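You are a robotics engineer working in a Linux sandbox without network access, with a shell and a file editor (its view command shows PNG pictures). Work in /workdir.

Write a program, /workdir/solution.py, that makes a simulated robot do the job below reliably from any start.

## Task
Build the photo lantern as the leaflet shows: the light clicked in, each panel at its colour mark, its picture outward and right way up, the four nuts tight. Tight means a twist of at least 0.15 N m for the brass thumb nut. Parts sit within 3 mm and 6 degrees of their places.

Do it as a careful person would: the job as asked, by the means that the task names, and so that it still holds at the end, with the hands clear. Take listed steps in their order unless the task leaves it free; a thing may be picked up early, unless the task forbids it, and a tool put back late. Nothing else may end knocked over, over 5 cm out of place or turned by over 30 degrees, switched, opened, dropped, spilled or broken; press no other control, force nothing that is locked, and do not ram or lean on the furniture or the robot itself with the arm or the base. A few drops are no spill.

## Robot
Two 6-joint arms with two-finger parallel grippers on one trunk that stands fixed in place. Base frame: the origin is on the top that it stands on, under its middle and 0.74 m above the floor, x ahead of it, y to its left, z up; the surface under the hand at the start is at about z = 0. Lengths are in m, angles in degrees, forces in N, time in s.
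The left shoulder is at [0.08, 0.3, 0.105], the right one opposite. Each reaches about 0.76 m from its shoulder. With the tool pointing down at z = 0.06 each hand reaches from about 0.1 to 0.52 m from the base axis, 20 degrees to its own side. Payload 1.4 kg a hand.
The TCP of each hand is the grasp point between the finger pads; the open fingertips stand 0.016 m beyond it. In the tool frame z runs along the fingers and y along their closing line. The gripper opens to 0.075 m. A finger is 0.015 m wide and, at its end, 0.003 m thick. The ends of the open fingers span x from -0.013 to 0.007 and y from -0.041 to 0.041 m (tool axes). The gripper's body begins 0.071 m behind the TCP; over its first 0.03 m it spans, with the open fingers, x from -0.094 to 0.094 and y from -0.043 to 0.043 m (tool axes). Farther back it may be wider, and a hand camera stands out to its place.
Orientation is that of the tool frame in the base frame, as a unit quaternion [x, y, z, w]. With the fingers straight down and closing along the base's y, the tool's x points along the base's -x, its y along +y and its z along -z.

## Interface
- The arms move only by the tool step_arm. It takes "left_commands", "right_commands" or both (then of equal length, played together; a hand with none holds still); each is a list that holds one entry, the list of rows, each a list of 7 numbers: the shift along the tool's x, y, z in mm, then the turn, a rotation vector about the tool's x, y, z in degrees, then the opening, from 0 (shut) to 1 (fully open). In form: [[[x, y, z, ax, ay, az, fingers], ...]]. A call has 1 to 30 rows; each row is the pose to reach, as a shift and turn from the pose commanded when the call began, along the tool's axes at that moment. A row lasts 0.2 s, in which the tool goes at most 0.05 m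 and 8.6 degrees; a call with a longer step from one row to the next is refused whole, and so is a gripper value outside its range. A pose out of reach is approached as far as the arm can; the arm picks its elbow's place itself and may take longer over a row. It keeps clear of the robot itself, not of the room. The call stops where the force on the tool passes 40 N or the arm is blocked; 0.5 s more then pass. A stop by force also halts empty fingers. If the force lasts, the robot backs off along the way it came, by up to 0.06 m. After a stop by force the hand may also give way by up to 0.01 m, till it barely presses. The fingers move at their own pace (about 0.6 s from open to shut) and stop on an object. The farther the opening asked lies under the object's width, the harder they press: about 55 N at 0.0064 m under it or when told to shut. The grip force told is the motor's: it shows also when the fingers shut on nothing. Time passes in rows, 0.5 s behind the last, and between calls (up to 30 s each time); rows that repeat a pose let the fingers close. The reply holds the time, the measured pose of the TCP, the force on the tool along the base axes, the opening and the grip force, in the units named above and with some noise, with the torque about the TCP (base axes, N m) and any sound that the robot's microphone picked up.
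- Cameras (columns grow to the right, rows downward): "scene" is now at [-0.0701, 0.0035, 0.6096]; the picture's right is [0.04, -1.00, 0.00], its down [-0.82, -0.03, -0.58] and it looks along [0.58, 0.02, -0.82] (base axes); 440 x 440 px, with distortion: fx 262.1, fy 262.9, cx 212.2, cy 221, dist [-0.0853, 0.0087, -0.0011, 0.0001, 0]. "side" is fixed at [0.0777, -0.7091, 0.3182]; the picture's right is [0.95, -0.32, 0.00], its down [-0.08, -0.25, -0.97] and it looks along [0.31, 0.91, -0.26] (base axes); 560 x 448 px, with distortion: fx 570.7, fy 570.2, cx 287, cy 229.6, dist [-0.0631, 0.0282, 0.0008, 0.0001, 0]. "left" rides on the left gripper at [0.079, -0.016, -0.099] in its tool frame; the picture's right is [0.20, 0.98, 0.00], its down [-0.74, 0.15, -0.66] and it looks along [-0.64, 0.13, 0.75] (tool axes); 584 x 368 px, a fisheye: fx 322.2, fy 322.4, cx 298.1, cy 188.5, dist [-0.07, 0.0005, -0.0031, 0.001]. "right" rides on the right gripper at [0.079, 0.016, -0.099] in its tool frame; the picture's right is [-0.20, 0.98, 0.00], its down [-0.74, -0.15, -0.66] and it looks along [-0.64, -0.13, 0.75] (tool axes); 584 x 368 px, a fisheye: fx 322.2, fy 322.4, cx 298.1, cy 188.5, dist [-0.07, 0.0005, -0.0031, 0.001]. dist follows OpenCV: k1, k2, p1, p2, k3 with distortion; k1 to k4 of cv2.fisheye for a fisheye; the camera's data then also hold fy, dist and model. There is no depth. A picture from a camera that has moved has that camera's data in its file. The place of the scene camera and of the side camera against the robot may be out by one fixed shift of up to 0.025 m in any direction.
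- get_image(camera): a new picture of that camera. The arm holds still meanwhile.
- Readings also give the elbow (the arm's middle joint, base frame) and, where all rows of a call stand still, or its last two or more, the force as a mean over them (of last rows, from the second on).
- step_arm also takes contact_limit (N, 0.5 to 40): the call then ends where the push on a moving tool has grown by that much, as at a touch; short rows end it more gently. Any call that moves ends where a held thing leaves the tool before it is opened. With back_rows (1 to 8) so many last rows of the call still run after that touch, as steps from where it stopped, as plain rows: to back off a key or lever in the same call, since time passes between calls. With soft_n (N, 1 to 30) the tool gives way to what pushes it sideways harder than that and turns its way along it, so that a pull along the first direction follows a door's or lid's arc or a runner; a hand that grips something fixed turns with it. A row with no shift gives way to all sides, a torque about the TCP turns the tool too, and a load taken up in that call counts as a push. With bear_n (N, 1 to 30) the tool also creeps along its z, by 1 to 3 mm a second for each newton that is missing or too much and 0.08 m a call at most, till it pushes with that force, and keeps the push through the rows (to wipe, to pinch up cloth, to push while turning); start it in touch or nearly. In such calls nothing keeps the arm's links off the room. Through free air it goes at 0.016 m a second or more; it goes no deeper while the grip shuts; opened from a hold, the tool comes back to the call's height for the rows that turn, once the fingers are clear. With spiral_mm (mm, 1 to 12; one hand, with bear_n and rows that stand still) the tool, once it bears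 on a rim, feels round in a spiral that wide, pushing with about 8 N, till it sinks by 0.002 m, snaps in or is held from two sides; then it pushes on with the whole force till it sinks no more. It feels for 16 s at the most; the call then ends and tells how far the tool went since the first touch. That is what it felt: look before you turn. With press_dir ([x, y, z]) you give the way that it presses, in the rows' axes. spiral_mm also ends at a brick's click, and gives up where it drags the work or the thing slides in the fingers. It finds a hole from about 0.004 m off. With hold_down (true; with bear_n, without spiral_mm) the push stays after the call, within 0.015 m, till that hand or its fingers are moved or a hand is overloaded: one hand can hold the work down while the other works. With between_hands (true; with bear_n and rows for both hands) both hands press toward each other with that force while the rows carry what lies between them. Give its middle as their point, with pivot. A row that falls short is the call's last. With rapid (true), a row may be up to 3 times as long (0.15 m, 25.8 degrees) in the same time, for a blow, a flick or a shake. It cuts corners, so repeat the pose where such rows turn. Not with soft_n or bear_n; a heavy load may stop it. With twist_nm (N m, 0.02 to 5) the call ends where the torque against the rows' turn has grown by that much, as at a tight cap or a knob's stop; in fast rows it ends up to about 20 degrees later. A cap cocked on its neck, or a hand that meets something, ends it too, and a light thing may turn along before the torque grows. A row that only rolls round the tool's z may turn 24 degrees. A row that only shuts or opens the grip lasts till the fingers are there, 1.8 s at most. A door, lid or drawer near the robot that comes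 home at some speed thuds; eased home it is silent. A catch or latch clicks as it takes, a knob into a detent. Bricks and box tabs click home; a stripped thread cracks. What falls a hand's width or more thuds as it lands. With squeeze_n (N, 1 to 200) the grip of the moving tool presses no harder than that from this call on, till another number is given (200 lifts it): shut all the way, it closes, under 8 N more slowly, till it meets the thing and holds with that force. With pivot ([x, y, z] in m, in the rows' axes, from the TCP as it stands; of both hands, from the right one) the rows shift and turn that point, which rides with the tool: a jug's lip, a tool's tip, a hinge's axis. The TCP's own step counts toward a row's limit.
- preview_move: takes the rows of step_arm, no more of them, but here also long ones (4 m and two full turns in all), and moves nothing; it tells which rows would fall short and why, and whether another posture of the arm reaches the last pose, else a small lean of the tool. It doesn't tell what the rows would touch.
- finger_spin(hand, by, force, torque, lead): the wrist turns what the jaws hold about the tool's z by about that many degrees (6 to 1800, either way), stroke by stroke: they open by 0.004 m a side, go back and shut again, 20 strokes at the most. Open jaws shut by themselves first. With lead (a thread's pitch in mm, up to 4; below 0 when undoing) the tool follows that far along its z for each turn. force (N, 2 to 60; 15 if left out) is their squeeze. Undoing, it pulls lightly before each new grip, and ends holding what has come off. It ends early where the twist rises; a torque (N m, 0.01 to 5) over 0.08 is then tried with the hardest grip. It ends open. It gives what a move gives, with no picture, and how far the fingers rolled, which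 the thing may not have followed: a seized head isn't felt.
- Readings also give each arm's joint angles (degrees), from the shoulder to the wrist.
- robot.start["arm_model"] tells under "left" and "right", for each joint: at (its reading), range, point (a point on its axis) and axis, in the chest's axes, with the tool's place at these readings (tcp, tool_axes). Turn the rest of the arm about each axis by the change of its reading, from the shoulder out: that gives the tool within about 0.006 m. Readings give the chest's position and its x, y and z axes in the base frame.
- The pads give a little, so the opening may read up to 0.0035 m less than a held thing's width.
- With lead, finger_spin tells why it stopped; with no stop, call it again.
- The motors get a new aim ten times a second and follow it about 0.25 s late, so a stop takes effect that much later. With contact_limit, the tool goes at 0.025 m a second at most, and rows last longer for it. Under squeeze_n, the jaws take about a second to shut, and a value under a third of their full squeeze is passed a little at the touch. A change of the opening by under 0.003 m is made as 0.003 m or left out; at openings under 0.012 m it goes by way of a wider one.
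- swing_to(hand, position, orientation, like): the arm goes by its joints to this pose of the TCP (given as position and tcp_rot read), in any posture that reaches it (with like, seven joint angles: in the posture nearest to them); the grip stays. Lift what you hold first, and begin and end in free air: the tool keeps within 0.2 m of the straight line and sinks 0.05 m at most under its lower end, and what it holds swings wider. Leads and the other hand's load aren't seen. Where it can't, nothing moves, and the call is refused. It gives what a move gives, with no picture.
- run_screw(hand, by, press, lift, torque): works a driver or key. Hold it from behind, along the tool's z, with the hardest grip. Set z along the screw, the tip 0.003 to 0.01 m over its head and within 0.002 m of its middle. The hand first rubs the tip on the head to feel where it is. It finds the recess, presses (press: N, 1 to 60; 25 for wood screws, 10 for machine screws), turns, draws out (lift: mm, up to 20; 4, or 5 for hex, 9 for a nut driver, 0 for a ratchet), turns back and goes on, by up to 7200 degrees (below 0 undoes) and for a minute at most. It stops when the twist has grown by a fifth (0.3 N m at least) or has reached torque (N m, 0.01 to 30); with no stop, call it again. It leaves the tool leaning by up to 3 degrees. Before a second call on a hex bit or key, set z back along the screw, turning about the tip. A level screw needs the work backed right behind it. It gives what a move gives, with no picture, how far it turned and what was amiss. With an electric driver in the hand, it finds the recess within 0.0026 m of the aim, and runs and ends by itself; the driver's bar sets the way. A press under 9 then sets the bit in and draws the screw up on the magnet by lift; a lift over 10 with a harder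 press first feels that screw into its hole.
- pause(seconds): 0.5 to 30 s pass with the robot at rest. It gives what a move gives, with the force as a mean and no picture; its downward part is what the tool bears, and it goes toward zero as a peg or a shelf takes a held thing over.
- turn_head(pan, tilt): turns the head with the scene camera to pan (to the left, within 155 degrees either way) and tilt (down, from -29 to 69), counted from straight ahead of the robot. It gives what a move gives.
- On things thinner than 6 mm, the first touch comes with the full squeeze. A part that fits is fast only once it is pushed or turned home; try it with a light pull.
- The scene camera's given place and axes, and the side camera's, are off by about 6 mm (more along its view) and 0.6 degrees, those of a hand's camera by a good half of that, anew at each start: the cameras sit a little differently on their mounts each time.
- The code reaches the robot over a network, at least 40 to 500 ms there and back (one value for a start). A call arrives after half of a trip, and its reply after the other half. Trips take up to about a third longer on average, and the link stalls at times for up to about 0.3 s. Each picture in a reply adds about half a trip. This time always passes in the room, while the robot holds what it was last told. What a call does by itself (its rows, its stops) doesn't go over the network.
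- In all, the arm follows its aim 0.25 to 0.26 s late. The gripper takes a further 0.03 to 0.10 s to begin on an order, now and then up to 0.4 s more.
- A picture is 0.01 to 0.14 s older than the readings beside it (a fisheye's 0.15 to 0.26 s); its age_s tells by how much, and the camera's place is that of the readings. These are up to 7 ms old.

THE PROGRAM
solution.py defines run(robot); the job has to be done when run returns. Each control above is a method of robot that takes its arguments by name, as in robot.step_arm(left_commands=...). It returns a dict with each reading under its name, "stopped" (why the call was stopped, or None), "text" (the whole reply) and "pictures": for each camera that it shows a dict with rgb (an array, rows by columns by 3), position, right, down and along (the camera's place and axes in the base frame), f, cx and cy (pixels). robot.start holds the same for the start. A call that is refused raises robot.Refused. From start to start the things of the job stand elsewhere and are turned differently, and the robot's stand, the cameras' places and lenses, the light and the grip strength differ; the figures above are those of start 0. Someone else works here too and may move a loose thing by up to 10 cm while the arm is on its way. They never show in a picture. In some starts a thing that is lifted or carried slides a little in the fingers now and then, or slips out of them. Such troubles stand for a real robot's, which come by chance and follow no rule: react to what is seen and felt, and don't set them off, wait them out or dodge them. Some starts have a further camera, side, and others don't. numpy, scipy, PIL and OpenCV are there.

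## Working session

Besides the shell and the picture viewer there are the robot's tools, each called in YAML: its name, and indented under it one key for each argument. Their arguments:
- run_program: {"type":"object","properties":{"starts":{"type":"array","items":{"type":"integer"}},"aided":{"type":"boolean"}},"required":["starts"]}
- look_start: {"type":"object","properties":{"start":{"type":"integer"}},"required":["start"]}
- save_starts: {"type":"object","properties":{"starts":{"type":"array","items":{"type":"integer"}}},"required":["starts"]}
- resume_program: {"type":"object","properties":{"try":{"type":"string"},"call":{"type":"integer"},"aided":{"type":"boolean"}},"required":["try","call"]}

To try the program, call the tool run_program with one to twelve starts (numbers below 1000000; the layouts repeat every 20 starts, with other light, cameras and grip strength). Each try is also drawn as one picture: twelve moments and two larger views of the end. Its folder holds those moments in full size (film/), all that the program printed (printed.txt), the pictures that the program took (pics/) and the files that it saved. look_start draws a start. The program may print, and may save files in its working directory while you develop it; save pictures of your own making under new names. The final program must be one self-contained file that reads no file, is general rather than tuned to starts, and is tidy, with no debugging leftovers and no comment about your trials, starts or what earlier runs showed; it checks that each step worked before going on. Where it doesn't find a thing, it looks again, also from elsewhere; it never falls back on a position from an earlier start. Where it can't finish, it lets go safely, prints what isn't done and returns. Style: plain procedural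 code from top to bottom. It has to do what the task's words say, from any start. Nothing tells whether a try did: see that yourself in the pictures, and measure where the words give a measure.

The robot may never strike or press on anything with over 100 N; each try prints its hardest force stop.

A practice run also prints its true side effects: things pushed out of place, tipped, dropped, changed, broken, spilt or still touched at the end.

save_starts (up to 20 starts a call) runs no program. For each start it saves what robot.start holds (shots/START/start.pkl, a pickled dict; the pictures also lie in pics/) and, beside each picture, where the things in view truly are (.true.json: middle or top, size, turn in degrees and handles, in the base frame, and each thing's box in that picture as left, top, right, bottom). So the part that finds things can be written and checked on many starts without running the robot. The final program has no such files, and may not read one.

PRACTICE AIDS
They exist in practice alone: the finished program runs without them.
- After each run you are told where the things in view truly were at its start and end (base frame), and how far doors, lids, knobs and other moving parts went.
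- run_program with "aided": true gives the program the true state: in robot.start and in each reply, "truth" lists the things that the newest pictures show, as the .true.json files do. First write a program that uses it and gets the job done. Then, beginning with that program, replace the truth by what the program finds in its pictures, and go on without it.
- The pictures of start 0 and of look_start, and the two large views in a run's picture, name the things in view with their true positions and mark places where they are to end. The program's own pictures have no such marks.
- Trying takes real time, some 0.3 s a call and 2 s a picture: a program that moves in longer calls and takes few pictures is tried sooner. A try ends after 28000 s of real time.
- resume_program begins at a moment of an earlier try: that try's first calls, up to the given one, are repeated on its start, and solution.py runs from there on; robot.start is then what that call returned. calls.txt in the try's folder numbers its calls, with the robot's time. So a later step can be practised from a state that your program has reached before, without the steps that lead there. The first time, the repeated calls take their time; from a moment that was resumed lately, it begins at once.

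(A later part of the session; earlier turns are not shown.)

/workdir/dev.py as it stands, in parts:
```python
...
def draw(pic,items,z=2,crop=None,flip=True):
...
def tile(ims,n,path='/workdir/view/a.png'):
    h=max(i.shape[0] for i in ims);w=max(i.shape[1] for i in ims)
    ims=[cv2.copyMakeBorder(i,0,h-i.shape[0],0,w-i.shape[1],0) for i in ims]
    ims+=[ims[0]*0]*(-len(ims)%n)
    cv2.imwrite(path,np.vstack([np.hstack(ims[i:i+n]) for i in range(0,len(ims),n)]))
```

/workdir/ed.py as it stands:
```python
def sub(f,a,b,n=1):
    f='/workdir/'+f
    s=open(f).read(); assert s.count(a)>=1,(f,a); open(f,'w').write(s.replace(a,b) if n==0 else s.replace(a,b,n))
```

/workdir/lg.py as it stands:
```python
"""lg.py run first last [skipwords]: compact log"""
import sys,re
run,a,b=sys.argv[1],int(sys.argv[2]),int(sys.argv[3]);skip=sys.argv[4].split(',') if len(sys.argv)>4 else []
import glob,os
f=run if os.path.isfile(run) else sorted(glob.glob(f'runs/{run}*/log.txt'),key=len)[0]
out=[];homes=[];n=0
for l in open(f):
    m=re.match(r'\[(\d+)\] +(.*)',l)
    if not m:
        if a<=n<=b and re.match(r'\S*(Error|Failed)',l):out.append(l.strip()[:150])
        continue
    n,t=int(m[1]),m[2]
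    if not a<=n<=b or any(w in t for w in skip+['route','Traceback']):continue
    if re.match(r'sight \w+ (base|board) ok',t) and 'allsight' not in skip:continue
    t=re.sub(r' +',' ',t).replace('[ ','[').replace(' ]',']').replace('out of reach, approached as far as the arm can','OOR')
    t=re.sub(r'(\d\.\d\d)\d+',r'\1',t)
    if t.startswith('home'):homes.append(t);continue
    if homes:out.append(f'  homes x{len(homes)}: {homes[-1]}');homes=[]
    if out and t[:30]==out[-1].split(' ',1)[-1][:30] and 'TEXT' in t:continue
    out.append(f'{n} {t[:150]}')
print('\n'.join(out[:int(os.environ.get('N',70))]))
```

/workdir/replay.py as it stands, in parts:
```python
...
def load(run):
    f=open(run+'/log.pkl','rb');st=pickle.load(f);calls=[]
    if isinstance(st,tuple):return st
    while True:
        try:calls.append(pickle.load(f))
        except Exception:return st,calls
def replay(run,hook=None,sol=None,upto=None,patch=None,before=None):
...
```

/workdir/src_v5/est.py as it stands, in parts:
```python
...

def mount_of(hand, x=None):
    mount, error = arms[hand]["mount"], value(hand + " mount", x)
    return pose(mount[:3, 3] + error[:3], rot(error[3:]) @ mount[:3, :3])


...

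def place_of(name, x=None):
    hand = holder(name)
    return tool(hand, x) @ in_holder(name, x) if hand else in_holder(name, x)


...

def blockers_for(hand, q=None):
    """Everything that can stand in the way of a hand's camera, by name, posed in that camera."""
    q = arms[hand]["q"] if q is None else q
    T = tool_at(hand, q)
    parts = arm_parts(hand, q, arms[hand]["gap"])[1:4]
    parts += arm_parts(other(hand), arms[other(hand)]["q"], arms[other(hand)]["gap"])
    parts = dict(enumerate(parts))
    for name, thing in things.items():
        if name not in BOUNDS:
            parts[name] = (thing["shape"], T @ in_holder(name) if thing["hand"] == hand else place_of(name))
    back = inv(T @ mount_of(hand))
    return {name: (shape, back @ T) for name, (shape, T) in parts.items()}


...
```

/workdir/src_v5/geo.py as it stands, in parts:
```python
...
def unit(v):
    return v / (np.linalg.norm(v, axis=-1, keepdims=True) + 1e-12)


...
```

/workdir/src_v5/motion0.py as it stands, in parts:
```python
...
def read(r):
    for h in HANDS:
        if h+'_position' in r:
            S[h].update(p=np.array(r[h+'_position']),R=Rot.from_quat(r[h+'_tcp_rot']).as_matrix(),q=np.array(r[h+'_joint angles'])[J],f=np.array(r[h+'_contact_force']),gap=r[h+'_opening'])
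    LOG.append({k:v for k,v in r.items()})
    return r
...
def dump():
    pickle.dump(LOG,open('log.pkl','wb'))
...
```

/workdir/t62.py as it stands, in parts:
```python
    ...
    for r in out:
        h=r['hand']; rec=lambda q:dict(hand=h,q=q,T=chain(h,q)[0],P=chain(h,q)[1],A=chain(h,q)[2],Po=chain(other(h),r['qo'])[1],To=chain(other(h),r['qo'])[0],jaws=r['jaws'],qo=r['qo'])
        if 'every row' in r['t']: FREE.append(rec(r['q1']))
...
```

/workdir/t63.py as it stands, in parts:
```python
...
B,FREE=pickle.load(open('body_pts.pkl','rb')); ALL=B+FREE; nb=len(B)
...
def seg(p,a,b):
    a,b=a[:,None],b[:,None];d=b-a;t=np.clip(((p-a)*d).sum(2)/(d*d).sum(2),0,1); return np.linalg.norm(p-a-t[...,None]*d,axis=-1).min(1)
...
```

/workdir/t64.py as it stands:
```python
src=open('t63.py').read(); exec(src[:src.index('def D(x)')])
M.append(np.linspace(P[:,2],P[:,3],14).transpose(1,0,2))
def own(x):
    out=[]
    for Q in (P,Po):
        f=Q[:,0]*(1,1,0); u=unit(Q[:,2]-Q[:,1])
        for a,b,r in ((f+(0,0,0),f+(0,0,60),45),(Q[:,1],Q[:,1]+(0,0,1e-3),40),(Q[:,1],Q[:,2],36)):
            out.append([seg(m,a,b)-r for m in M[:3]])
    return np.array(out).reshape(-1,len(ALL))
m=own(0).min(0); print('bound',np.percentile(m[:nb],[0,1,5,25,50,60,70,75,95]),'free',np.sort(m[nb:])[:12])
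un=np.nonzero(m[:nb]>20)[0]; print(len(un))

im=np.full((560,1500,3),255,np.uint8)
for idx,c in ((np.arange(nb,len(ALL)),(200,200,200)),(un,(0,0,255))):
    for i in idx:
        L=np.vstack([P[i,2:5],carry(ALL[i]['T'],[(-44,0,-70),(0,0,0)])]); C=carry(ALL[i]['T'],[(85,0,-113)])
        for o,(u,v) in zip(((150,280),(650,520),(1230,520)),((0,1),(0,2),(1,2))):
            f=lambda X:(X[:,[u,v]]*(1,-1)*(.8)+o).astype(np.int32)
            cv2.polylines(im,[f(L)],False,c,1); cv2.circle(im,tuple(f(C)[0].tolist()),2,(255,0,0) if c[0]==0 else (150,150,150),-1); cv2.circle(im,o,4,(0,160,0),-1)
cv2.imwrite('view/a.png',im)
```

View /workdir/view/a.png

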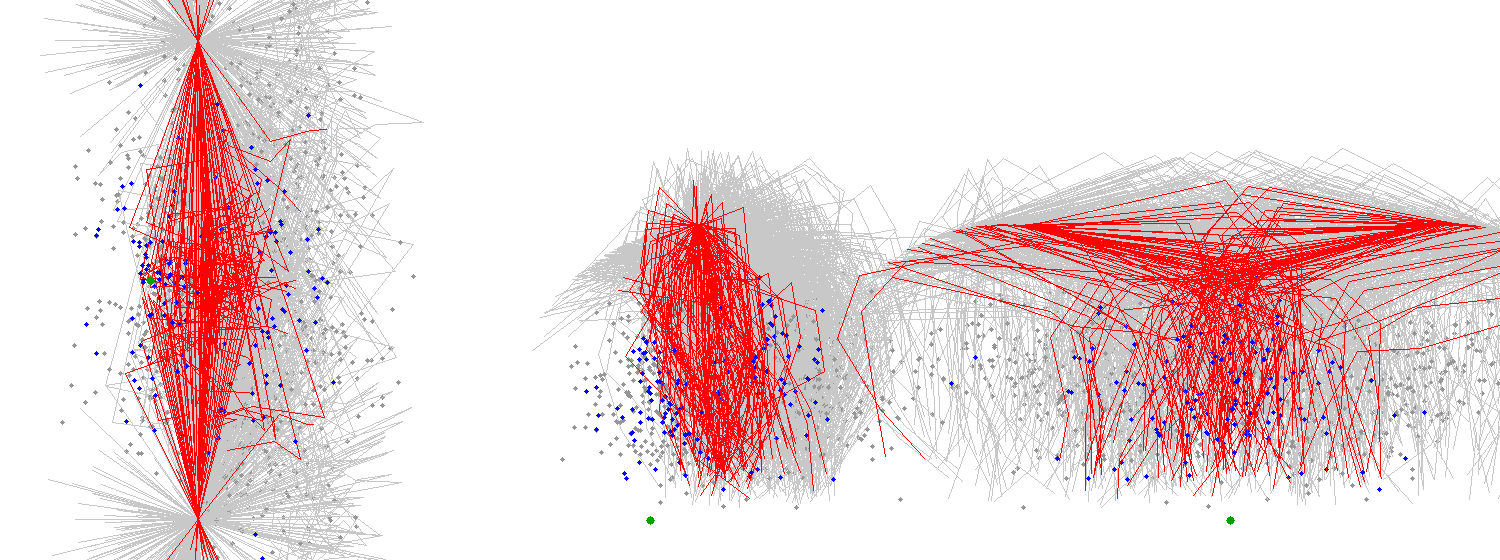

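```bash
cd /workdir; cat > t65.py <<'E'
src=open('t64.py').read(); exec(src[:src.index('im=np.full')])
z=np.zeros((len(ALL),3))
dm=np.array([seg(m,z,z+(0,0,600)) for m in M]).T
np.set_printoptions(precision=0)
print('free through mast: cam wrist finger w fore')
for i in [i for i in np.argsort(dm.min(1)) if i>=nb][:400:20]: print(i-nb,dm[i],ALL[i]['hand'],ALL[i]['q'],ALL[i]['T'][:3,3])
print('bound')
for i in un[::6]: print(i,dm[i],ALL[i]['hand'],ALL[i]['q'],ALL[i]['T'][:3,3])
E
OMP_NUM_THREADS=1 timeout 550 python3 t65.py
```

```text
{'c': 300, 'w': 839, 'f': 463, 'j': 114}
bound [ -9.94  -9.38  -6.5    2.67   9.67  16.94  62.61 110.32 177.28] free [-9.96 -3.82 -3.61 -3.42 -1.01 -0.73  0.73  1.13  1.17  1.3   1.98  2.19]
134
free through mast: cam wrist finger w fore
621 [95.  2.  0. 84. 81.] right [ 86.  10.  94.  75.  79. -72.] [ 91.   8. 117.]
229 [40.  5.  3. 50. 47.] left [93. 12. 80. 84. 89. -4.] [ 48.   9. 172.]
342 [  8.  70.  77. 102.  94.] right [ 83.  14. 102.  51.  95.  33.] [91. 51. 64.]
435 [37. 12. 52. 45. 35.] left [ 95.  14.  97.  62. 121.  80.] [ 77. -60.  92.]
729 [50. 25. 69. 64. 19.] left [ 98.  22.  90.  73. 143.  94.] [116. -63. 107.]
364 [135.  40.  22. 150. 135.] right [ 75.  15.  93.  67.  42. -92.] [ 62.  74. 125.]
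199 [135.  37.  26. 126. 152.] left [ 79. -17. 135.  53.  62. -83.] [63. 75. 58.]
242 [30. 49. 69. 76. 74.] left [87.  9. 87. 57. 96. 11.] [ 86. -78. 161.]
122 [117.  39.  33.  93.  93.] right [ 84.   6.  99.  81.  97. -44.] [138. -63. 130.]
324 [ 35.  87. 128. 126. 135.] right [ 77.  -5. 129.  37. 120.  60.] [176. -27.  53.]
531 [ 38.  62. 113. 102. 104.] left [ 82.   3. 123.  17. 111.  26.] [156. -69.  59.]
950 [ 41.  59.  79.  63. 100.] left [ 93. -11. 131.  56. 133.  90.] [128.  67.  68.]
212 [147.  65.  44. 167. 168.] left [ 68.  -8. 110.  42.  49. -49.] [107. -47. 177.]
536 [125.  47.  48. 132. 132.] left [ 76.   5. 123.  36.  66. -49.] [100. -11.  24.]
650 [ 70.  56.  49.  64. 101.] right [ 92. -13. 120.  66. 120.  73.] [ 99. -70. 105.]
911 [ 52. 136. 167. 177. 177.] right [ 66.  -7. 113.  78. 109.  94.] [162. -98. 111.]
285 [119.  87.  90. 108.  55.] left [ 91.  27.  75.  64.  71. -63.] [  36. -132.  105.]
898 [126. 103. 109. 153.  58.] right [ 90.  40.  68.  83. 139. 102.] [153. 108.  72.]
159 [ 60. 117. 122. 138.  61.] right [90. 36. 75. 56. 96. 43.] [ 50. 149.  47.]
810 [159.  68.  63. 184. 206.] right [ 64. -27. 123.  42.  50. -34.] [ 98. -20. 188.]
bound
0 [61.  3. 13. 39. 34.] left [ 95.  12. 100.  68. 104. -48.] [107.   2. 100.]
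14 [70.  2.  5. 51. 49.] right [ 92.  10. 101.  83.  95. -19.] [ 81. -80. 111.]
28 [  3.  67. 111.  98.  92.] right [ 84.  12.  96.  52. 107.  49.] [118.  79. 106.]
43 [69. 34. 16. 80. 72.] right [ 88.  13.  95.  65.  87. -12.] [74. 17. 97.]
57 [101.  42.  22.  91.  97.] right [ 84.  -0. 122.  55.  88.  -6.] [ 82. -73.  49.]
67 [69. 44. 29. 89. 78.] left [ 87.  16. 101.  52.  89.  -7.] [ 82. -42.  56.]
78 [ 98.  44.  25. 106. 108.] left [ 81.   1. 121.  27.  65. -44.] [ 72. -58.  65.]
86 [  9.  65.  89.  90. 103.] left [ 85.  -7. 109.  79. 113.  97.] [107.  66. 130.]
98 [92. 10. 17. 51. 72.] left [ 92.  -4. 118.  60.  89. -46.] [82. 56. 80.]
111 [87. 12. 15. 24. 51.] right [104.  -3. 107.  84.  96. -26.] [  51. -110.  140.]
121 [ 16.  24. 120.  64.  68.] right [ 89.   2. 115.  23. 130.  39.] [150.  89. 121.]
136 [ 79.  51.  33. 112. 112.] right [ 80.   6. 111.  56.  88.  21.] [ 88. -23.  64.]
149 [107.  26.  17.  83.  81.] left [ 86.  10. 108.  58.  95. -62.] [134.  -1.  61.]
166 [54. 22.  3. 66. 68.] left [ 89.   3. 102.  63.  93.  16.] [ 62.  10. 118.]
190 [198. 200. 226. 230. 258.] left [ 54. -46. 155.  35. 120.  29.] [221. 188.  59.]
200 [192. 203. 214. 233. 254.] right [ 53. -41. 155.  36. 112.  31.] [ 204. -180.   37.]
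221 [ 8. 34. 89. 70. 71.] right [ 88.   4. 111.  30. 110.  26.] [110.  85.  99.]
235 [325. 397. 386. 482. 239.] right [-66. -20. 134.  73.  83.  24.] [ 138. -381.   77.]
251 [  1.  99. 104. 136. 129.] left [ 77.  13. 107.  55.  98.  57.] [121. -13.  48.]
269 [ 22.  46. 129.  90.  96.] left [ 84.  -1. 119.  40. 135.  64.] [181. -10.  96.]
289 [ 26.  60. 123.  81.  80.] right [ 86.  12. 114.  12. 103.  13.] [117. 134.  61.]
314 [75.  8. 33. 35. 43.] right [ 95.   3. 115.  59. 102. -84.] [114.  -9.  77.]
344 [130.  32.  23. 128. 131.] left [  77.   -5.  104.   86.   65. -103.] [ 85.  59. 147.]
```

```bash
cd /workdir; cat > t66.py <<'E'
src=open('t64.py').read(); exec(src[:src.index('def own')])
z=np.zeros((len(ALL),3)); M=[m.astype(np.float32) for m in M]
names=['cam','wrist','finger','w','fore']; fx=['mast','foot','sh','up','ofoot','osh','oup']
def D(x):
    caps=[(z+(x[0],0,0),z+(x[1],0,600),x[2])]
    for Q in (P,Po):
        f=Q[:,0]*(1,1,0); u=unit(Q[:,2]-Q[:,1]); 
        caps+=[(f,f+(0,0,x[3]),x[4]),(Q[:,1],Q[:,1]+(0,0,1e-3),x[5]),(Q[:,1],Q[:,2],x[6])]
    d=np.array([[seg(m,a,b)-r-e for m,e in zip(M,(0,x[7],x[8],x[9],x[10]))] for a,b,r in caps]); d[1:4,4]=999
    return d.reshape(-1,len(ALL))
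def res(x):
    d=D(x).min(0); return np.r_[d[:nb],np.minimum(d[nb:],0)]
x=least_squares(res,[-40,-40,40,50,45,40,38,5,5,30,25],loss='cauchy',f_scale=5,x_scale=10,diff_step=.01,max_nfev=25).x
print(x); d=D(x); m=d.min(0); k=d.argmin(0)
print('bound',np.percentile(m[:nb],[0,1,5,25,50,75,95,99,100]),'free',np.sort(m[nb:])[:12])
for j in np.unique(k[:nb]):
    s=m[:nb][k[:nb]==j]; print(fx[j//5],names[j%5],len(s),np.percentile(s,[0,10,50,90,100]).round())
for i in np.argsort(-m[:nb])[:14]: print(m[i].round(),fx[k[i]//5],names[k[i]%5],B[i]['hand'],B[i]['q'].round(),B[i]['T'][:3,3].round(),B[i]['qo'][0].round())
E
OMP_NUM_THREADS=1 timeout 570 python3 t66.py
```

```text
{'c': 300, 'w': 839, 'f': 463, 'j': 114}
[  44.78 -235.12   19.33   72.6    64.25   42.54   33.51    4.7     6.79   61.17    0.22]
bound [-14.18  -9.88  -6.37  -2.09   0.4    3.53  16.29  37.57  60.06] free [-11.14  -7.46  -6.15  -3.27  -3.02  -2.32  -2.11  -1.66  -1.48  -1.41  -1.41  -1.26]
mast cam 47 [-8. -5.  0.  4. 21.]
mast wrist 10 [-6. -3.  2. 24. 60.]
mast finger 44 [-7. -5.  1. 11. 53.]
mast w 15 [-14. -12.  -0.  14.  23.]
foot cam 7 [-1.  0.  5. 13. 14.]
foot finger 10 [-8. -6. -2.  4. 12.]
sh cam 36 [-8. -4.  0.  4.  8.]
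sh wrist 5 [-7. -5. -1. 21. 27.]
sh finger 78 [-4. -2.  0.  2. 36.]
sh w 1 [14. 14. 14. 14. 14.]
up cam 83 [-7. -5.  0.  8. 12.]
ofoot cam 1 [7. 7. 7. 7. 7.]
ofoot finger 8 [-1.  0. 23. 35. 41.]
osh finger 1 [4. 4. 4. 4. 4.]
oup finger 4 [ 5.  5. 10. 15. 16.]
oup w 3 [-11.  -6.  13.  16.  17.]
60.0 mast wrist right [ 84.   4.  93.  77.  85. -97.] [124.  12. 156.] 1.0
53.0 mast finger left [  77.   -5.  104.   86.   65. -103.] [ 85.  59. 147.] -1.0
41.0 ofoot finger left [ 71.  46.  63.  73.  33. -93.] [  95. -169.   61.] -41.0
39.0 mast finger left [ 82.  12.  91.  78.  70. -97.] [ 91. -27. 120.] -1.0
36.0 mast finger right [  77.   11.  107.   71.   65. -107.] [95. -9. 63.] -0.0
36.0 sh finger right [110. -35. 132.  78.  88. -73.] [  49. -168.  108.] -38.0
32.0 ofoot finger left [79. 46. 53. 74. 91. 55.] [ 117. -161.   65.] -1.0
29.0 ofoot finger right [76. 41. 69. 66. 79. 93.] [ 98. 168.  48.] 1.0
27.0 sh wrist left [ 88. -31. 145.  57.  98.  39.] [ 60. 164.  42.] -42.0
27.0 ofoot finger left [80. 42. 61. 72. 78. 97.] [  64. -179.   74.] -41.0
25.0 sh finger right [ 88. -28. 141.  67.  86. -71.] [  95. -171.   54.] -41.0
23.0 mast w right [102. -13. 146.  55. 110. -78.] [ 124. -140.   27.] -41.0
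22.0 sh finger left [ 71. -24. 139.  64.  70. -77.] [ 94. 149.  54.] -2.0
21.0 mast cam left [ 90.  15. 117.  -5. 117.  21.] [ 122. -168.   66.] -1.0
```

```bash
cd /workdir; python3 - <<'E'
from ed import sub
sub('t62.py',"jaws=r['jaws'],qo=r['qo'])","jaws=r['jaws'],qo=r['qo'],f=f[14:-9],cam=np.array(st['pictures']['scene']['position'])*1000)")
E
OMP_NUM_THREADS=1 python3 t62.py | head -1; cat > t65.py <<'E'
src=open('t64.py').read(); exec(src[:src.index('im=np.full')])
z=np.zeros((len(ALL),3)); F=np.array([r['f'] for r in ALL]); isb=np.arange(len(ALL))<nb; U=np.zeros(len(ALL),bool); U[un]=1
for f in np.unique(F):
    print(f,ALL[np.argmax(F==f)]['cam'],(U&(F==f)).sum())
    for x in (20,0,-20,-40,-60):
        dm=np.array([seg(m,z+(x,0,0),z+(x,0,600))-e for m,e in zip(M,(0,0,0,30,25))]).min(0)
        print('  ',x,'free',np.sort(dm[~isb&(F==f)])[:6].round(),'bound',np.percentile(dm[U&(F==f)],[0,10,25,50,75]).round())
E
OMP_NUM_THREADS=1 timeout 550 python3 t65.py
```

```text
353 978
{'c': 300, 'w': 839, 'f': 463, 'j': 114}
bound [ -9.94  -9.38  -6.5    2.67   9.67  16.94  62.61 110.32 177.28] free [-9.96 -3.82 -3.61 -3.42 -1.01 -0.73  0.73  1.13  1.17  1.3   1.98  2.19]
134
1 [-80.6  11.5 600.2] 42
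   20 free [-19. -17. -11.  -6.  -6.  -4.] bound [-15.  -7.   2.   4.  14.]
   0 free [-19. -18.  -2.  -2.   1.   1.] bound [-27.  -4.   3.  14.  24.]
   -20 free [-11. -11.  -1.   3.   3.   5.] bound [-21.   2.  12.  26.  43.]
   -40 free [ 5.  7.  9. 11. 11. 19.] bound [-1. 15. 28. 42. 63.]
   -60 free [23. 27. 27. 27. 28. 30.] bound [19. 32. 46. 59. 80.]
13 [-74.7   2.6 604.8] 38
   20 free [-25. -24. -24. -17. -15. -13.] bound [-27. -17.   0.   2.   8.]
   0 free [-19. -16. -15. -10.  -6.  -6.] bound [-22. -14.   2.   5.  17.]
   -20 free [-17.  -8.  -3.   1.   3.   4.] bound [-19.  -3.   3.  19.  31.]
   -40 free [-5.  6. 10. 11. 16. 22.] bound [-1. 12. 16. 38. 47.]
   -60 free [13. 24. 24. 26. 26. 26.] bound [19. 31. 35. 54. 66.]
3 [-79.    9.8 601.4] 31
   20 free [-24. -23. -18. -18.  -8.  -6.] bound [-25. -11.   4.  13.  42.]
   0 free [-11.  -6.  -5.  -5.  -4.   0.] bound [-24.   2.   7.  23.  52.]
   -20 free [-14.   3.   7.  10.  11.  13.] bound [-8. 10. 16. 40. 65.]
   -40 free [ 2. 16. 18. 23. 23. 24.] bound [11. 24. 35. 53. 79.]
   -60 free [21. 29. 30. 36. 37. 40.] bound [26. 37. 53. 71. 95.]
5 [-75.4  17.1 605.8] 23
   20 free [-18. -18. -18. -17. -15. -12.] bound [-17. -13.   2.   5.  23.]
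   0 free [-12.  -8.  -3.   0.   1.   2.] bound [-7.  5.  9. 22. 36.]
   -20 free [ 1.  5.  5.  7.  8. 11.] bound [ 8. 14. 25. 42. 51.]
   -40 free [19. 19. 21. 22. 22. 23.] bound [15. 32. 43. 62. 68.]
   -60 free [25. 26. 31. 33. 36. 39.] bound [27. 51. 61. 81. 87.]
```

```bash
cd /workdir; N=22 python3 lg.py 024_start110 24 52 "retake,CHECKP,route,board,base" | cut -c1-170;  N=70 python3 lg.py 024_start109 600 790 "sight ,retake,CHECKP,route,watch,home" | cut -c1-170
```

```text
26 sight r panel 0 ok 1.00 77 z2=0.9 [0.4 0.2 -0.1 0.1 1.7 -0.1]
26 sight r panel 1 ok 0.99 87 z2=1.4 [0.4 -0. -0.1 0.1 1.9 -0.4]
26 sight r panel 2 ok 0.98 51 z2=1.8 [-0.6 0.4 -1. -0. 2.1 0.4]
26 sight r panel 3 ok 0.96 44 z2=4.4 [-0.3 0.1 -1.7 0. 3.1 0.2]
26 panel colours [0. 0.91 0. 0. 0. 0. 0. 0.92 0.92 0. 0. 0. 0. 0. 0.92 0.] [np.float64(0.87), np.float64(0.9), np.float64(0.9), np.float64(0.89)]
28 sight r panel 0 ok 1.00 39 z2=0.9 [-0.5 -0.4 -0.3 0. 0.3 0.1]
28 sight r panel 1 ok 0.96 51 z2=0.6 [-0.1 0.2 0.3 0. 0.3 0.2]
28 sight r panel 2 ok 0.98 52 z2=1.5 [0.5 -0.1 0.1 0. 0.1 -0.1]
28 sight r panel 3 ok 0.96 47 z2=2.0 [-1.2 0.4 -1.3 -0. 0.2 0.]
28 panel colours [0. 0.95 0. 0. 0. 0. 0. 0.96 0.96 0. 0. 0. 0. 0. 0.96 0.] [np.float64(0.82), np.float64(0.9), np.float64(0.9), np.float64(0.9)]
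31 scene 0.80 [0.01 0.09 0.11 0.06 0.05 0.02]
31 spots roof [[-98.0, 194.0, 1.6]]
31 spots light [[106.4, 22.3, 2.1], [-222.9, -348.0, 1.2], [-217.0, 380.2, 1.1]]
31 spots nut [[-44.4, -96.4, 2.6], [-95.7, -193.3, 2.5], [-78.0, -278.2, 2.3], [-150.7, -165.0, 1.9]]
31 watch left ['light'] [-109.93 -68.61 14. 278.98]
33 inspect light 1 [0.94 0.91 0.5 0.5]
33 sight l light ok 0.94 45 z2=9.5 [-1. 1.7 5.8 -0.1 0.1 -0.]
33 grip light 1.0 left fingers [0.14 -0.11 -0.98] [2.6 2.06 -1.23]
35 sight l light BAD 0.40 19 z2=12.0 [-1.8 -4.2 4. -0.1 0.1 0.]
35 sight l light ok 0.73 35 z2=17.2 [-2.3 -4.6 5.4 -0.3 0.7 0.]
35 MOVED light [-2.32 -4.58 5.4 -0.34 0.65 0.01]
35 sight l light ok 0.75 36 z2=10.6 [-2.8 -1.5 4.3 -0. 0.1 0.]
601 stroke f tz 0.01 work -0.06 lag6 -0.04 F [1.9 2. 1.] 52.9 gap 21.6 [14.0, -76.0]
602 stroke f tz 0.0 work -0.60 lag6 0.40 F [1.2 0.9 0.2] 52.5 gap 21.6 [10.0, -76.0]
603 stroke f tz 0.0 work 0.38 lag6 -0.12 F [1. 1.2 0.5] 53.1 gap 21.6 [5.0, -76.0]
604 stroke f tz 0.04 work -0.74 lag6 0.27 F [0.1 0.7 -0.5] 53.2 gap 21.6 [0.0, -76.0]
605 stroke f tz 0.1 work -0.17 lag6 -0.05 F [4.2 1.1 2.] 53.0 gap 21.6 [-5.0, -76.0]
606 stroke f tz 0.09 work -0.50 lag6 0.24 F [3.6 3.3 1.2] 53.4 gap 21.6 [-9.0, -76.0]
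607 stroke f tz 0.08 work -0.90 lag6 0.65 F [0.5 -0.2 -0.1] 52.9 gap 21.6 [-14.0, -76.0]
608 stroke f tz 0.06 work -0.31 lag6 0.49 F [1.6 0.9 0.2] 53.3 gap 21.6 [-19.0, -76.0]
609 stroke f tz 0.1 work -0.02 lag6 0.28 F [1.1 0.3 -0.3] 53.5 gap 21.6 [-24.0, -76.0]
610 stroke f tz 0.15 work -0.30 lag6 1.04 F [-0.5 -1.7 -2.3] 53.4 gap 21.6 [-28.0, -76.0]
611 stroke f tz 0.17 work -0.37 lag6 0.82 F [1.6 -0.1 -1.5] 52.7 gap 21.6 [-33.0, -76.0]
612 stroke f tz 0.17 work -0.25 lag6 1.07 F [1.8 1.2 -0.5] 53.2 gap 21.6 [-37.0, -76.0]
613 stroke f tz 0.31 work -0.26 lag6 1.17 F [2.2 0.4 1.4] 53.3 gap 21.6 [-42.0, -76.0]
614 stroke f tz 0.38 work -0.32 lag6 1.83 F [0. -0.6 -1.8] 52.9 gap 21.6 [-46.0, -76.0]
621 PLACED nut 1 0.83 [-0.07 -0.43 -0.27 -0.18 0.06 -0.01]
624 scene 0.48 [-0.89 3.09 1.47 -0.93 0.23 -0.76]
624 spots nut [[-105.7, -219.9, 2.0], [-156.7, -231.0, 1.9]]
626 inspect nut 2 0 [0.93 0.89 0.51 0.]
626 grip nut 2 1.0 right fingers [0.37 0.16 -0.91] [-4.46 -1.98 20.04]
632 arrived [0.01 0.41 0.17 0.04 -0.04 -0.07]
633 held at [-2.4 0.92 7.16] gap 21.4 [-0.28 -0.12 0.]
654 depth [0.24 -0.86 -0.55] [-0.7 0.8 2.6]
655 depth [0.73 2.46 -0.18] [0.8 0.4 1.9]
665 depth [-0.13 -0.37 -0.6] [-2.1 -2.3 0.3]
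666 depth [-0.47 2.63 0.18] [2.7 2.6 4.1]
676 depth [0.58 -0.25 -0.44] [-0.6 0.7 2.8]
677 depth [0.49 3.08 -0.39] [-0.3 -0.3 1.5]
690 depth [-0.33 -0.29 -0.37] [-0.4 -1.1 1.2]
691 depth [0.52 3.32 0.] [0.3 -0.7 0.8]
701 depth [-0.23 0.07 -0.48] [-0.1 0.7 3.5]
702 depth [0.63 2.81 0.07] [-0.5 0.7 0.7]
703 FAILED the nut 2 didn't go in
717 depth [-0.25 0.19 -0.33] [-0.1 -0.4 4.]
718 depth [0.54 2.61 0.06] [-0.2 0.3 2.5]
727 depth [-0.44 0.29 -0.24] [-0.2 -0.5 3.]
728 depth [-0.28 2.55 0.07] [-0.3 -1.4 0.8]
738 depth [-0.68 -0.84 -0.49] [-1.4 -1. 1.6]
739 depth [0.16 2.63 -0.28] [-0.9 -0.8 0.1]
750 depth [-0.2 -1.3 -0.33] [-0.3 0.1 2.7]
751 depth [-0.25 4.45 -4.92] [-0.4 -0.5 -0.9]
761 depth [-0.32 -1.06 -0.36] [0.5 2.8 3.7]
762 depth [0.39 4.42 -5.92] [1.2 0. 0.4]
763 FAILED the nut 2 didn't go in
778 depth [0.25 0.42 -0.05] [0.5 -0.4 3.4]
779 depth [1.59 1.81 0.07] [0.8 0.4 1.7]
790 depth [-0.46 0.04 -0.28] [-0.1 0.7 3.7]
```

```bash
cd /workdir; cat tru.py | head -30; python3 tru.py 024_start109 nut,base 630 720 | cut -c1-260 | head -12;  N=40 python3 lg.py 024_start109 633 668 "retake,CHECKP,route,board" | cut -c1-130
```

```text
"""tru.py run word first last: the true poses of things in the replies"""
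import sys,replay,glob,numpy as np
st,calls=replay.load(sorted(glob.glob('runs/'+sys.argv[1]+'*'),key=len)[0]);last=None
off=int(sys.argv[5]) if len(sys.argv)>5 else 0
for i in range(int(sys.argv[3])-1-off,min(int(sys.argv[4])-off,len(calls))):
    t=[(o['name'].split()[-1][:4] if 'panel' not in o['name'] else o['name'][:3],*[round(x*1000) for x in o['centre']],int(o.get('yaw',0)),o.get('tilt')) for o in calls[i][2].get('truth',[]) if any(w in o['name'] for w in sys.argv[2].split(','))]
    if t and t!=last:print(i+1+off,str(t).replace("'","").replace(',',''));last=t
630 [(nut 378 35 126 -46 0) (nut 378 125 126 -76 0) (nut 225 -141 19 82 0) (nut 178 -156 9 82 0) (base 333 80 68 -90 0)]
633 [(nut 378 35 126 -46 0) (nut 378 125 126 -76 0) (nut 225 -141 19 82 1) (nut 178 -156 9 82 0) (base 333 80 68 -90 0)]
634 [(nut 378 35 126 -46 0) (nut 378 125 126 -76 0) (nut 223 -141 45 82 1) (nut 178 -156 9 82 0) (base 333 80 68 -90 0)]
635 [(nut 378 35 126 -46 0) (nut 378 125 126 -76 0) (nut 283 130 154 145 0) (nut 178 -156 9 82 0) (base 333 80 68 -90 0)]
636 [(nut 378 35 126 -46 0) (nut 378 125 126 -76 0) (nut 284 131 154 145 0) (nut 178 -156 9 82 0) (base 333 80 68 -90 0)]
641 [(nut 378 35 126 -46 0) (nut 378 125 126 -76 0) (nut 283 126 136 145 0) (nut 178 -156 9 82 0) (base 333 80 68 -90 0)]
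642 [(nut 378 35 126 -46 0) (nut 378 125 126 -76 0) (nut 287 126 141 145 1) (nut 178 -156 9 82 0) (base 333 80 68 -90 0)]
646 [(nut 378 35 126 -46 0) (nut 378 125 126 -76 0) (nut 286 128 140 145 1) (nut 178 -156 9 82 0) (base 333 80 68 -90 0)]
647 [(nut 378 35 126 -46 0) (nut 378 125 126 -76 0) (nut 288 126 138 145 1) (nut 178 -156 9 82 0) (base 333 80 68 -90 0)]
648 [(nut 378 35 126 -46 0) (nut 378 125 126 -76 0) (nut 286 127 137 145 1) (nut 178 -156 9 82 0) (base 333 80 68 -90 0)]
649 [(nut 378 35 126 -46 0) (nut 378 125 126 -76 0) (nut 287 126 134 145 1) (nut 178 -156 9 82 0) (base 333 80 68 -90 0)]
650 [(nut 378 35 126 -46 0) (nut 378 125 126 -76 0) (nut 285 127 137 145 1) (nut 178 -156 9 82 0) (base 333 80 68 -90 0)]
633 held at [-2.4 0.92 7.16] gap 21.4 [-0.28 -0.12 0.]
635 watch left ['nut 2', 'base', 'roof'] [-67.54 -68.04 66. 240.]
640 sight rl roof ok 0.82 155 z2=6.0 [-0.4 0.5 -0.1 0. -0. -0.1]
640 sight rl nut 2 ok 0.75 70 z2=1.3 [-1. -0.2 0.6 0. -0.1 -0.]
640 sight rl nut 2 ok 0.73 68 z2=1.2 [-0.9 -0.2 0.6 0.1 -0.1 -0.]
  homes x1: home 0 [-2.43 1.79] z 1.1
645 sight rl nut 2 ok 0.84 76 z2=0.8 [-1.4 -0.5 0.9 -0.1 0.1 0.]
645 sight rl nut 2 ok 0.83 76 z2=0.7 [-1.6 -0.5 0.9 -0.1 0.2 0.]
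  homes x9: home 9 [0.13 0.69] z 5.2
654 depth [0.24 -0.86 -0.55] [-0.7 0.8 2.6]
655 depth [0.73 2.46 -0.18] [0.8 0.4 1.9]
  homes x1: home 0 [0.48 1.68] z 5.3
661 sight r base BAD 0.40 8 z2=1.3 [0.6 -0.2 -0.1 0. 0. -0.1]
661 sight rl nut 2 ok 0.80 74 z2=0.9 [-1.2 -0.4 0.7 -0. 0.2 -0.1]
661 sight rl nut 2 ok 0.82 75 z2=0.9 [-1.3 -0.3 0.7 0. 0.3 -0.1]
  homes x4: home 4 [-0.38 0.28] z 1.4
665 depth [-0.13 -0.37 -0.6] [-2.1 -2.3 0.3]
666 depth [-0.47 2.63 0.18] [2.7 2.6 4.1]
```

```bash
cd /workdir; cat sv.py | head -30; python3 - <<'E'
import replay
st,calls=replay.load('runs/024_start109')
for i in (653,654,664,665,675,676,689,700,716,749,750):
    t=calls[i][2].get('truth',[]); print(i+1,calls[i][0],[(o['centre'],o.get('tilt')) for o in t if 'nut' in o['name'] and o['centre'][0]<.3 and o['centre'][2]>.1],[o['centre'] for o in t if o['name']=='lantern base'])
E
grep -E "sight .* nut 2" runs/024_start109/log.txt | awk '{print $1,$3,$6,$7,$10,$11,$12,$13}' | sed -n '8,40p' | tr '\n' '|'
```

```text
"""sv.py run word first last [zoom] [cols]: draws the sightings of things whose name holds word between calls first..last"""
import sys
from replay import *
import dev,cv2
run,word,a,b=sys.argv[1],sys.argv[2],int(sys.argv[3]),int(sys.argv[4])
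size=int(sys.argv[5]) if len(sys.argv)>5 else 480
cols=int(sys.argv[6]) if len(sys.argv)>6 else 3
ims=[]
def hook(g,pic,name,view,z,good):
    if word in name and a<=pic.get('n',0)<=b:
        _,shape,place,bl=view;T=place(z);E=g['visible_pieces'](pic,shape,T,bl)
        if not len(E):return
        uv,n,tr=g['find_edges'](pic,E,T,2);p=g['project'](pic,g['carry'](T,E[:,:3]));ok=(abs(((uv-p)*n).sum(1))<.9)&(tr>.15)
        c=(p.min(0)+p.max(0))/2;r=max((p.max(0)-p.min(0)).max()/2+12,25);zz=size/2/r
        raw=dev.draw(pic,[],zz,(c[0]-r,c[1]-r,c[0]+r,c[1]+r))
        im=dev.draw(pic,[(E[ok],T,(0,255,0)),(E[~ok],T,(0,0,255))],zz,(c[0]-r,c[1]-r,c[0]+r,c[1]+r))
        cv2.putText(im,f"{pic['n']} {pic['hand']} {name} {'ok' if good else 'BAD'} {ok.mean():.2f}",(4,16),0,.5,(255,255,0),1)
        if os.environ.get('RAW'):ims.append(raw)
        ims.append(im)
try:replay(run,hook,upto=b+1)
except Exception as e:print('ERR',repr(e))
dev.tile(ims,cols);print(len(ims))
654 step_arm [([0.287, 0.126, 0.134], 0)] [[0.333, 0.08, 0.068]]
655 step_arm [([0.288, 0.13, 0.135], 2)] [[0.333, 0.08, 0.068]]
665 step_arm [([0.287, 0.127, 0.135], 0)] [[0.333, 0.08, 0.068]]
666 step_arm [([0.287, 0.13, 0.135], 2)] [[0.333, 0.08, 0.068]]
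676 step_arm [([0.288, 0.127, 0.135], 1)] [[0.333, 0.08, 0.068]]
677 step_arm [([0.288, 0.13, 0.135], 2)] [[0.333, 0.08, 0.068]]
690 step_arm [([0.288, 0.127, 0.135], 0)] [[0.333, 0.08, 0.068]]
701 step_arm [([0.288, 0.128, 0.135], 0)] [[0.333, 0.08, 0.068]]
717 step_arm [([0.288, 0.129, 0.134], 0)] [[0.333, 0.08, 0.068]]
750 step_arm [([0.289, 0.128, 0.135], 1)] [[0.333, 0.08, 0.068]]
751 step_arm [([0.288, 0.134, 0.129], 2)] [[0.333, 0.08, 0.068]]
[640] rl ok 0.73 [-0.9 -0.2 0.6 0.1|[645] rl ok 0.84 [-1.4 -0.5 0.9 -0.1|[645] rl ok 0.83 [-1.6 -0.5 0.9 -0.1|[661] rl ok 0.80 [-1.2 -0.4 0.7 -0.|[661] rl ok 0.82 [-1.3 -0.3 0.7 0.|[673] rl ok 0.84 [-1. -0.3 0.6 0.|[673] rl ok 0.84 [-1. -0.3 0.6 0.1|[684] rl ok 0.80 [-1.5 -0.5 0.8 -0.1|[684] rl ok 0.80 [-1.5 -0.4 0.9 -0.1|[698] rl ok 0.79 [-0.8 -0.3 0.5 0.1|[698] rl ok 0.80 [-0.8 -0.2 0.5 0.2|[709] rl ok 0.74 [-1. -0.3 0.6 -0.1|[709] rl ok 0.75 [-1. -0.3 0.6 -0.1|[714] rl ok 0.74 [-1.2 -0.4 0.7 0.|[714] rl ok 0.74 [-1.2 -0.4 0.8 -0.|[724] rl ok 0.83 [-0.7 -0.2 0.4 -0.|[724] rl ok 0.83 [-0.8 -0.2 0.4 -0.|[734] rl ok 0.82 [-0.5 -0.1 0.3 -0.1|[734] rl ok 0.82 [-0.5 -0.1 0.2 -0.1|[746] rl ok 0.73 [-0.7 -0.2 0.6 0.|[746] rl ok 0.71 [-0.7 -0.1 0.6 0.1|[758] rl ok 0.83 [-0.6 -0.1 0.3 -0.|[758] rl ok 0.82 [-0.5 -0. 0.3 0.|[769] rl ok 0.78 [-0.9 -0.2 0.6 0.1|[769] rl ok 0.79 [-0.9 -0.2 0.6 0.2|[775] rl ok 0.74 [-1.3 -0.4 0.7 -0.|[775] rl ok 0.73 [-1.4 -0.4 0.8 -0.|[786] rl ok 0.79 [-0.7 -0.2 0.4 -0.|[786] rl ok 0.80 [-0.7 -0.2 0.4 -0.|[798] rl ok 0.80 [-1.3 -0.4 0.7 -0.|[798] rl ok 0.79 [-1.4 -0.4 0.8 -0.|[809] rl ok 0.73 [-0.9 -0.3 0.6 0.1|[809] rl ok 0.74 [-0.9 -0.3 0.6 0.1|
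```

```bash
cd /workdir; cat replay.py | head -40; grep -E "^\[(640|645|661|673|684)\]" runs/024_start109/log.txt | grep sight | cut -c1-110; OMP_NUM_THREADS=1 timeout 560 python3 sv.py runs/024_start109 o 661 661 500 3
```

```text
"""replay(run_dir, hook=None, sol=None, upto=None): runs the run's solution.py (or sol) against the recorded replies. returns globals"""
import sys,pickle,numpy as np,os
class End(BaseException):pass
def load(run):
    f=open(run+'/log.pkl','rb');st=pickle.load(f);calls=[]
    if isinstance(st,tuple):return st
    while True:
        try:calls.append(pickle.load(f))
        except Exception:return st,calls
def replay(run,hook=None,sol=None,upto=None,patch=None,before=None):
    run=os.path.abspath(run);g={};f=sol or run+'/solution.py';exec(compile(open(f).read(),f,'exec'),g)
    st,calls=load(run)
    os.makedirs('/tmp/replay',exist_ok=True);g['DBG']['logfile']='/tmp/replay/log.txt';open('/tmp/replay/log.txt','w')
    g['DBG']['hook']=(lambda *a:hook(g,*a)) if hook else (lambda *a:None)
    class R:
        start=st;Refused=ValueError;i=0
        def __getattr__(s,k):
            def call(**kw):
                if R.i>=len(calls) or (upto and R.i+g['DBG'].get('first',0)>=upto):raise End()
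                if before:before(g,R.i+g['DBG'].get('first',0),k,kw)
                c=calls[R.i];R.i+=1
                if c[0]!=k:print('replay diverges at',R.i,k,c[0]);raise End()
                return c[2]
            return call
    if patch:patch(g)
    cwd=os.getcwd();os.chdir('/tmp/replay')
    rec=g['Recorder'](R());g['link']['robot']=rec
    try:g['main'](rec)
    except End:pass
    finally:os.chdir(cwd)
    return g
[640]    sight r board ok 1.00 35 z2=0.5 [-0.2  0.1 -0.   0.   0.1  0.1]
[640]    sight l board ok 0.74 31 z2=0.5 [-0.1 -0.1  0.2 -0.1  0.  -0. ]
[640]    sight r base ok 0.65 13 z2=0.5 [-0.2  0.2  0.2 -0.  -0.  -0. ]
[640]    sight l base ok 0.69 35 z2=0.2 [0.1 0.2 0.  0.  0.  0. ]
[640]    sight rl roof ok 0.82 155 z2=6.0 [-0.4  0.5 -0.1  0.  -0.  -0.1]
[640]    sight rl nut 2 ok 0.75 70 z2=1.3 [-1.  -0.2  0.6  0.  -0.1 -0. ]
[640]    sight rl nut 2 ok 0.73 68 z2=1.2 [-0.9 -0.2  0.6  0.1 -0.1 -0. ]
[645]    sight r board ok 0.92 33 z2=5.2 [ 0.6 -0.1 -0.1 -0.1 -0.1 -0.2]
[645]    sight l board ok 0.74 31 z2=0.1 [-0.1  0.1 -0.  -0.   0.  -0. ]
[645]    sight l base ok 0.67 34 z2=0.5 [ 0.2 -0.1 -0.2  0.  -0.  -0. ]
[645]    sight rl nut 2 ok 0.84 76 z2=0.8 [-1.4 -0.5  0.9 -0.1  0.1  0. ]
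[645]    sight rl nut 2 ok 0.83 76 z2=0.7 [-1.6 -0.5  0.9 -0.1  0.2  0. ]
[661]    sight r board ok 0.94 34 z2=3.8 [ 0.4 -0.1 -0.1 -0.  -0.1 -0.2]
[661]    sight l board ok 0.74 31 z2=0.1 [-0.   0.1 -0.1  0.   0.  -0. ]
[661]    sight r base BAD 0.40 8 z2=1.3 [ 0.6 -0.2 -0.1  0.   0.  -0.1]
[661]    sight l base ok 0.76 38 z2=1.0 [ 0.4 -0.4 -0.3 -0.  -0.   0. ]
[661]    sight rl nut 2 ok 0.80 74 z2=0.9 [-1.2 -0.4  0.7 -0.   0.2 -0.1]
[661]    sight rl nut 2 ok 0.82 75 z2=0.9 [-1.3 -0.3  0.7  0.   0.3 -0.1]
[673]    sight r board ok 0.94 33 z2=0.9 [ 0.1 -0.1 -0.1 -0.   0.  -0.1]
[673]    sight l board ok 0.74 31 z2=0.2 [-0.1  0.1 -0.1  0.   0.  -0. ]
[673]    sight l base ok 0.76 38 z2=0.4 [ 0.3 -0.  -0.1  0.  -0.  -0.1]
[673]    sight rl nut 2 ok 0.84 77 z2=0.7 [-1.  -0.3  0.6  0.  -0.1 -0. ]
[673]    sight rl nut 2 ok 0.84 77 z2=0.7 [-1.  -0.3  0.6  0.1 -0.1 -0. ]
[684]    sight r board ok 0.94 34 z2=0.2 [ 0.1 -0.  -0.   0.   0.  -0. ]
[684]    sight l board ok 0.74 31 z2=0.1 [-0.   0.1 -0.  -0.   0.  -0. ]
[684]    sight l base ok 0.80 41 z2=0.0 [ 0.   0.1 -0.  -0.  -0.   0. ]
[684]    sight rl nut 2 ok 0.80 72 z2=1.0 [-1.5 -0.5  0.8 -0.1  0.1  0. ]
[684]    sight rl nut 2 ok 0.80 72 z2=1.0 [-1.5 -0.4  0.9 -0.1  0.1  0. ]
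1
```

```bash
cd /workdir; cat > t67.py <<'E'
import sys
from replay import *
import dev,cv2
run,n=sys.argv[1],int(sys.argv[2]); ims={}
def hook(g,pic,name,view,z,good):
    if n-2<=pic.get('n',0)<=n and 'nut' in name:
        h=pic['hand']; parts=g['blockers_for'](h); L=[]
        for k,c in (('base',(0,0,255)),('roof',(255,128,0)),(name,(0,255,0))):
            sh,T=parts[k]; L.append((g['visible_pieces'](pic,sh,T,g['all_but'](parts,k)),T,c))
        c=g['project'](pic,g['carry'](parts[name][1],(0,0,0)));r=60 if h!=g['holder'](name) else 110
        box=(c[0]-r,c[1]-r,c[0]+r,c[1]+r)
        ims[h]=[dev.draw(pic,[],320/r,box),dev.draw(pic,L,320/r,box)]
        C=g['tool'](h)@g['mount_of'](h); ims['t'+h]=(h,C[:3,3],g['unit'](g['place_of'](name)[:3,3]-C[:3,3]))
g=replay(run,hook,upto=n+1)
dev.tile(ims['left']+ims['right'],2); print(ims['tleft'],ims['tright']); print(g['six'](g['place_of']('base')),g['six'](g['place_of']('roof')),g['six'](g['place_of'](sys.argv[3])))
pickle.dump({k:g[k] for k in('belief','things','arms')},open('/tmp/st.pkl','wb'))
E
OMP_NUM_THREADS=1 timeout 560 python3 t67.py runs/024_start109 661 "nut 2"; python3 tru.py 024_start109 nut 659 661 | cut -c1-200
```

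```text
('left', array([-154.87,  258.91,  118.15]), array([ 0.46, -0.89,  0.06])) ('right', array([-68.11, -73.07, 213.58]), array([ 0.16,  0.82, -0.55]))
[-0.05  1.13 -0.14 -0.01 -0.08 -0.17] [  0.7    0.16 112.92  -0.05  -0.03  -0.07] [-46.28  45.1  127.52  -0.19  -0.03  62.85]
659 [(nut 378 35 126 -46 0) (nut 378 125 126 -76 0) (nut 287 128 141 145 1) (nut 178 -156 9 82 0)]
```

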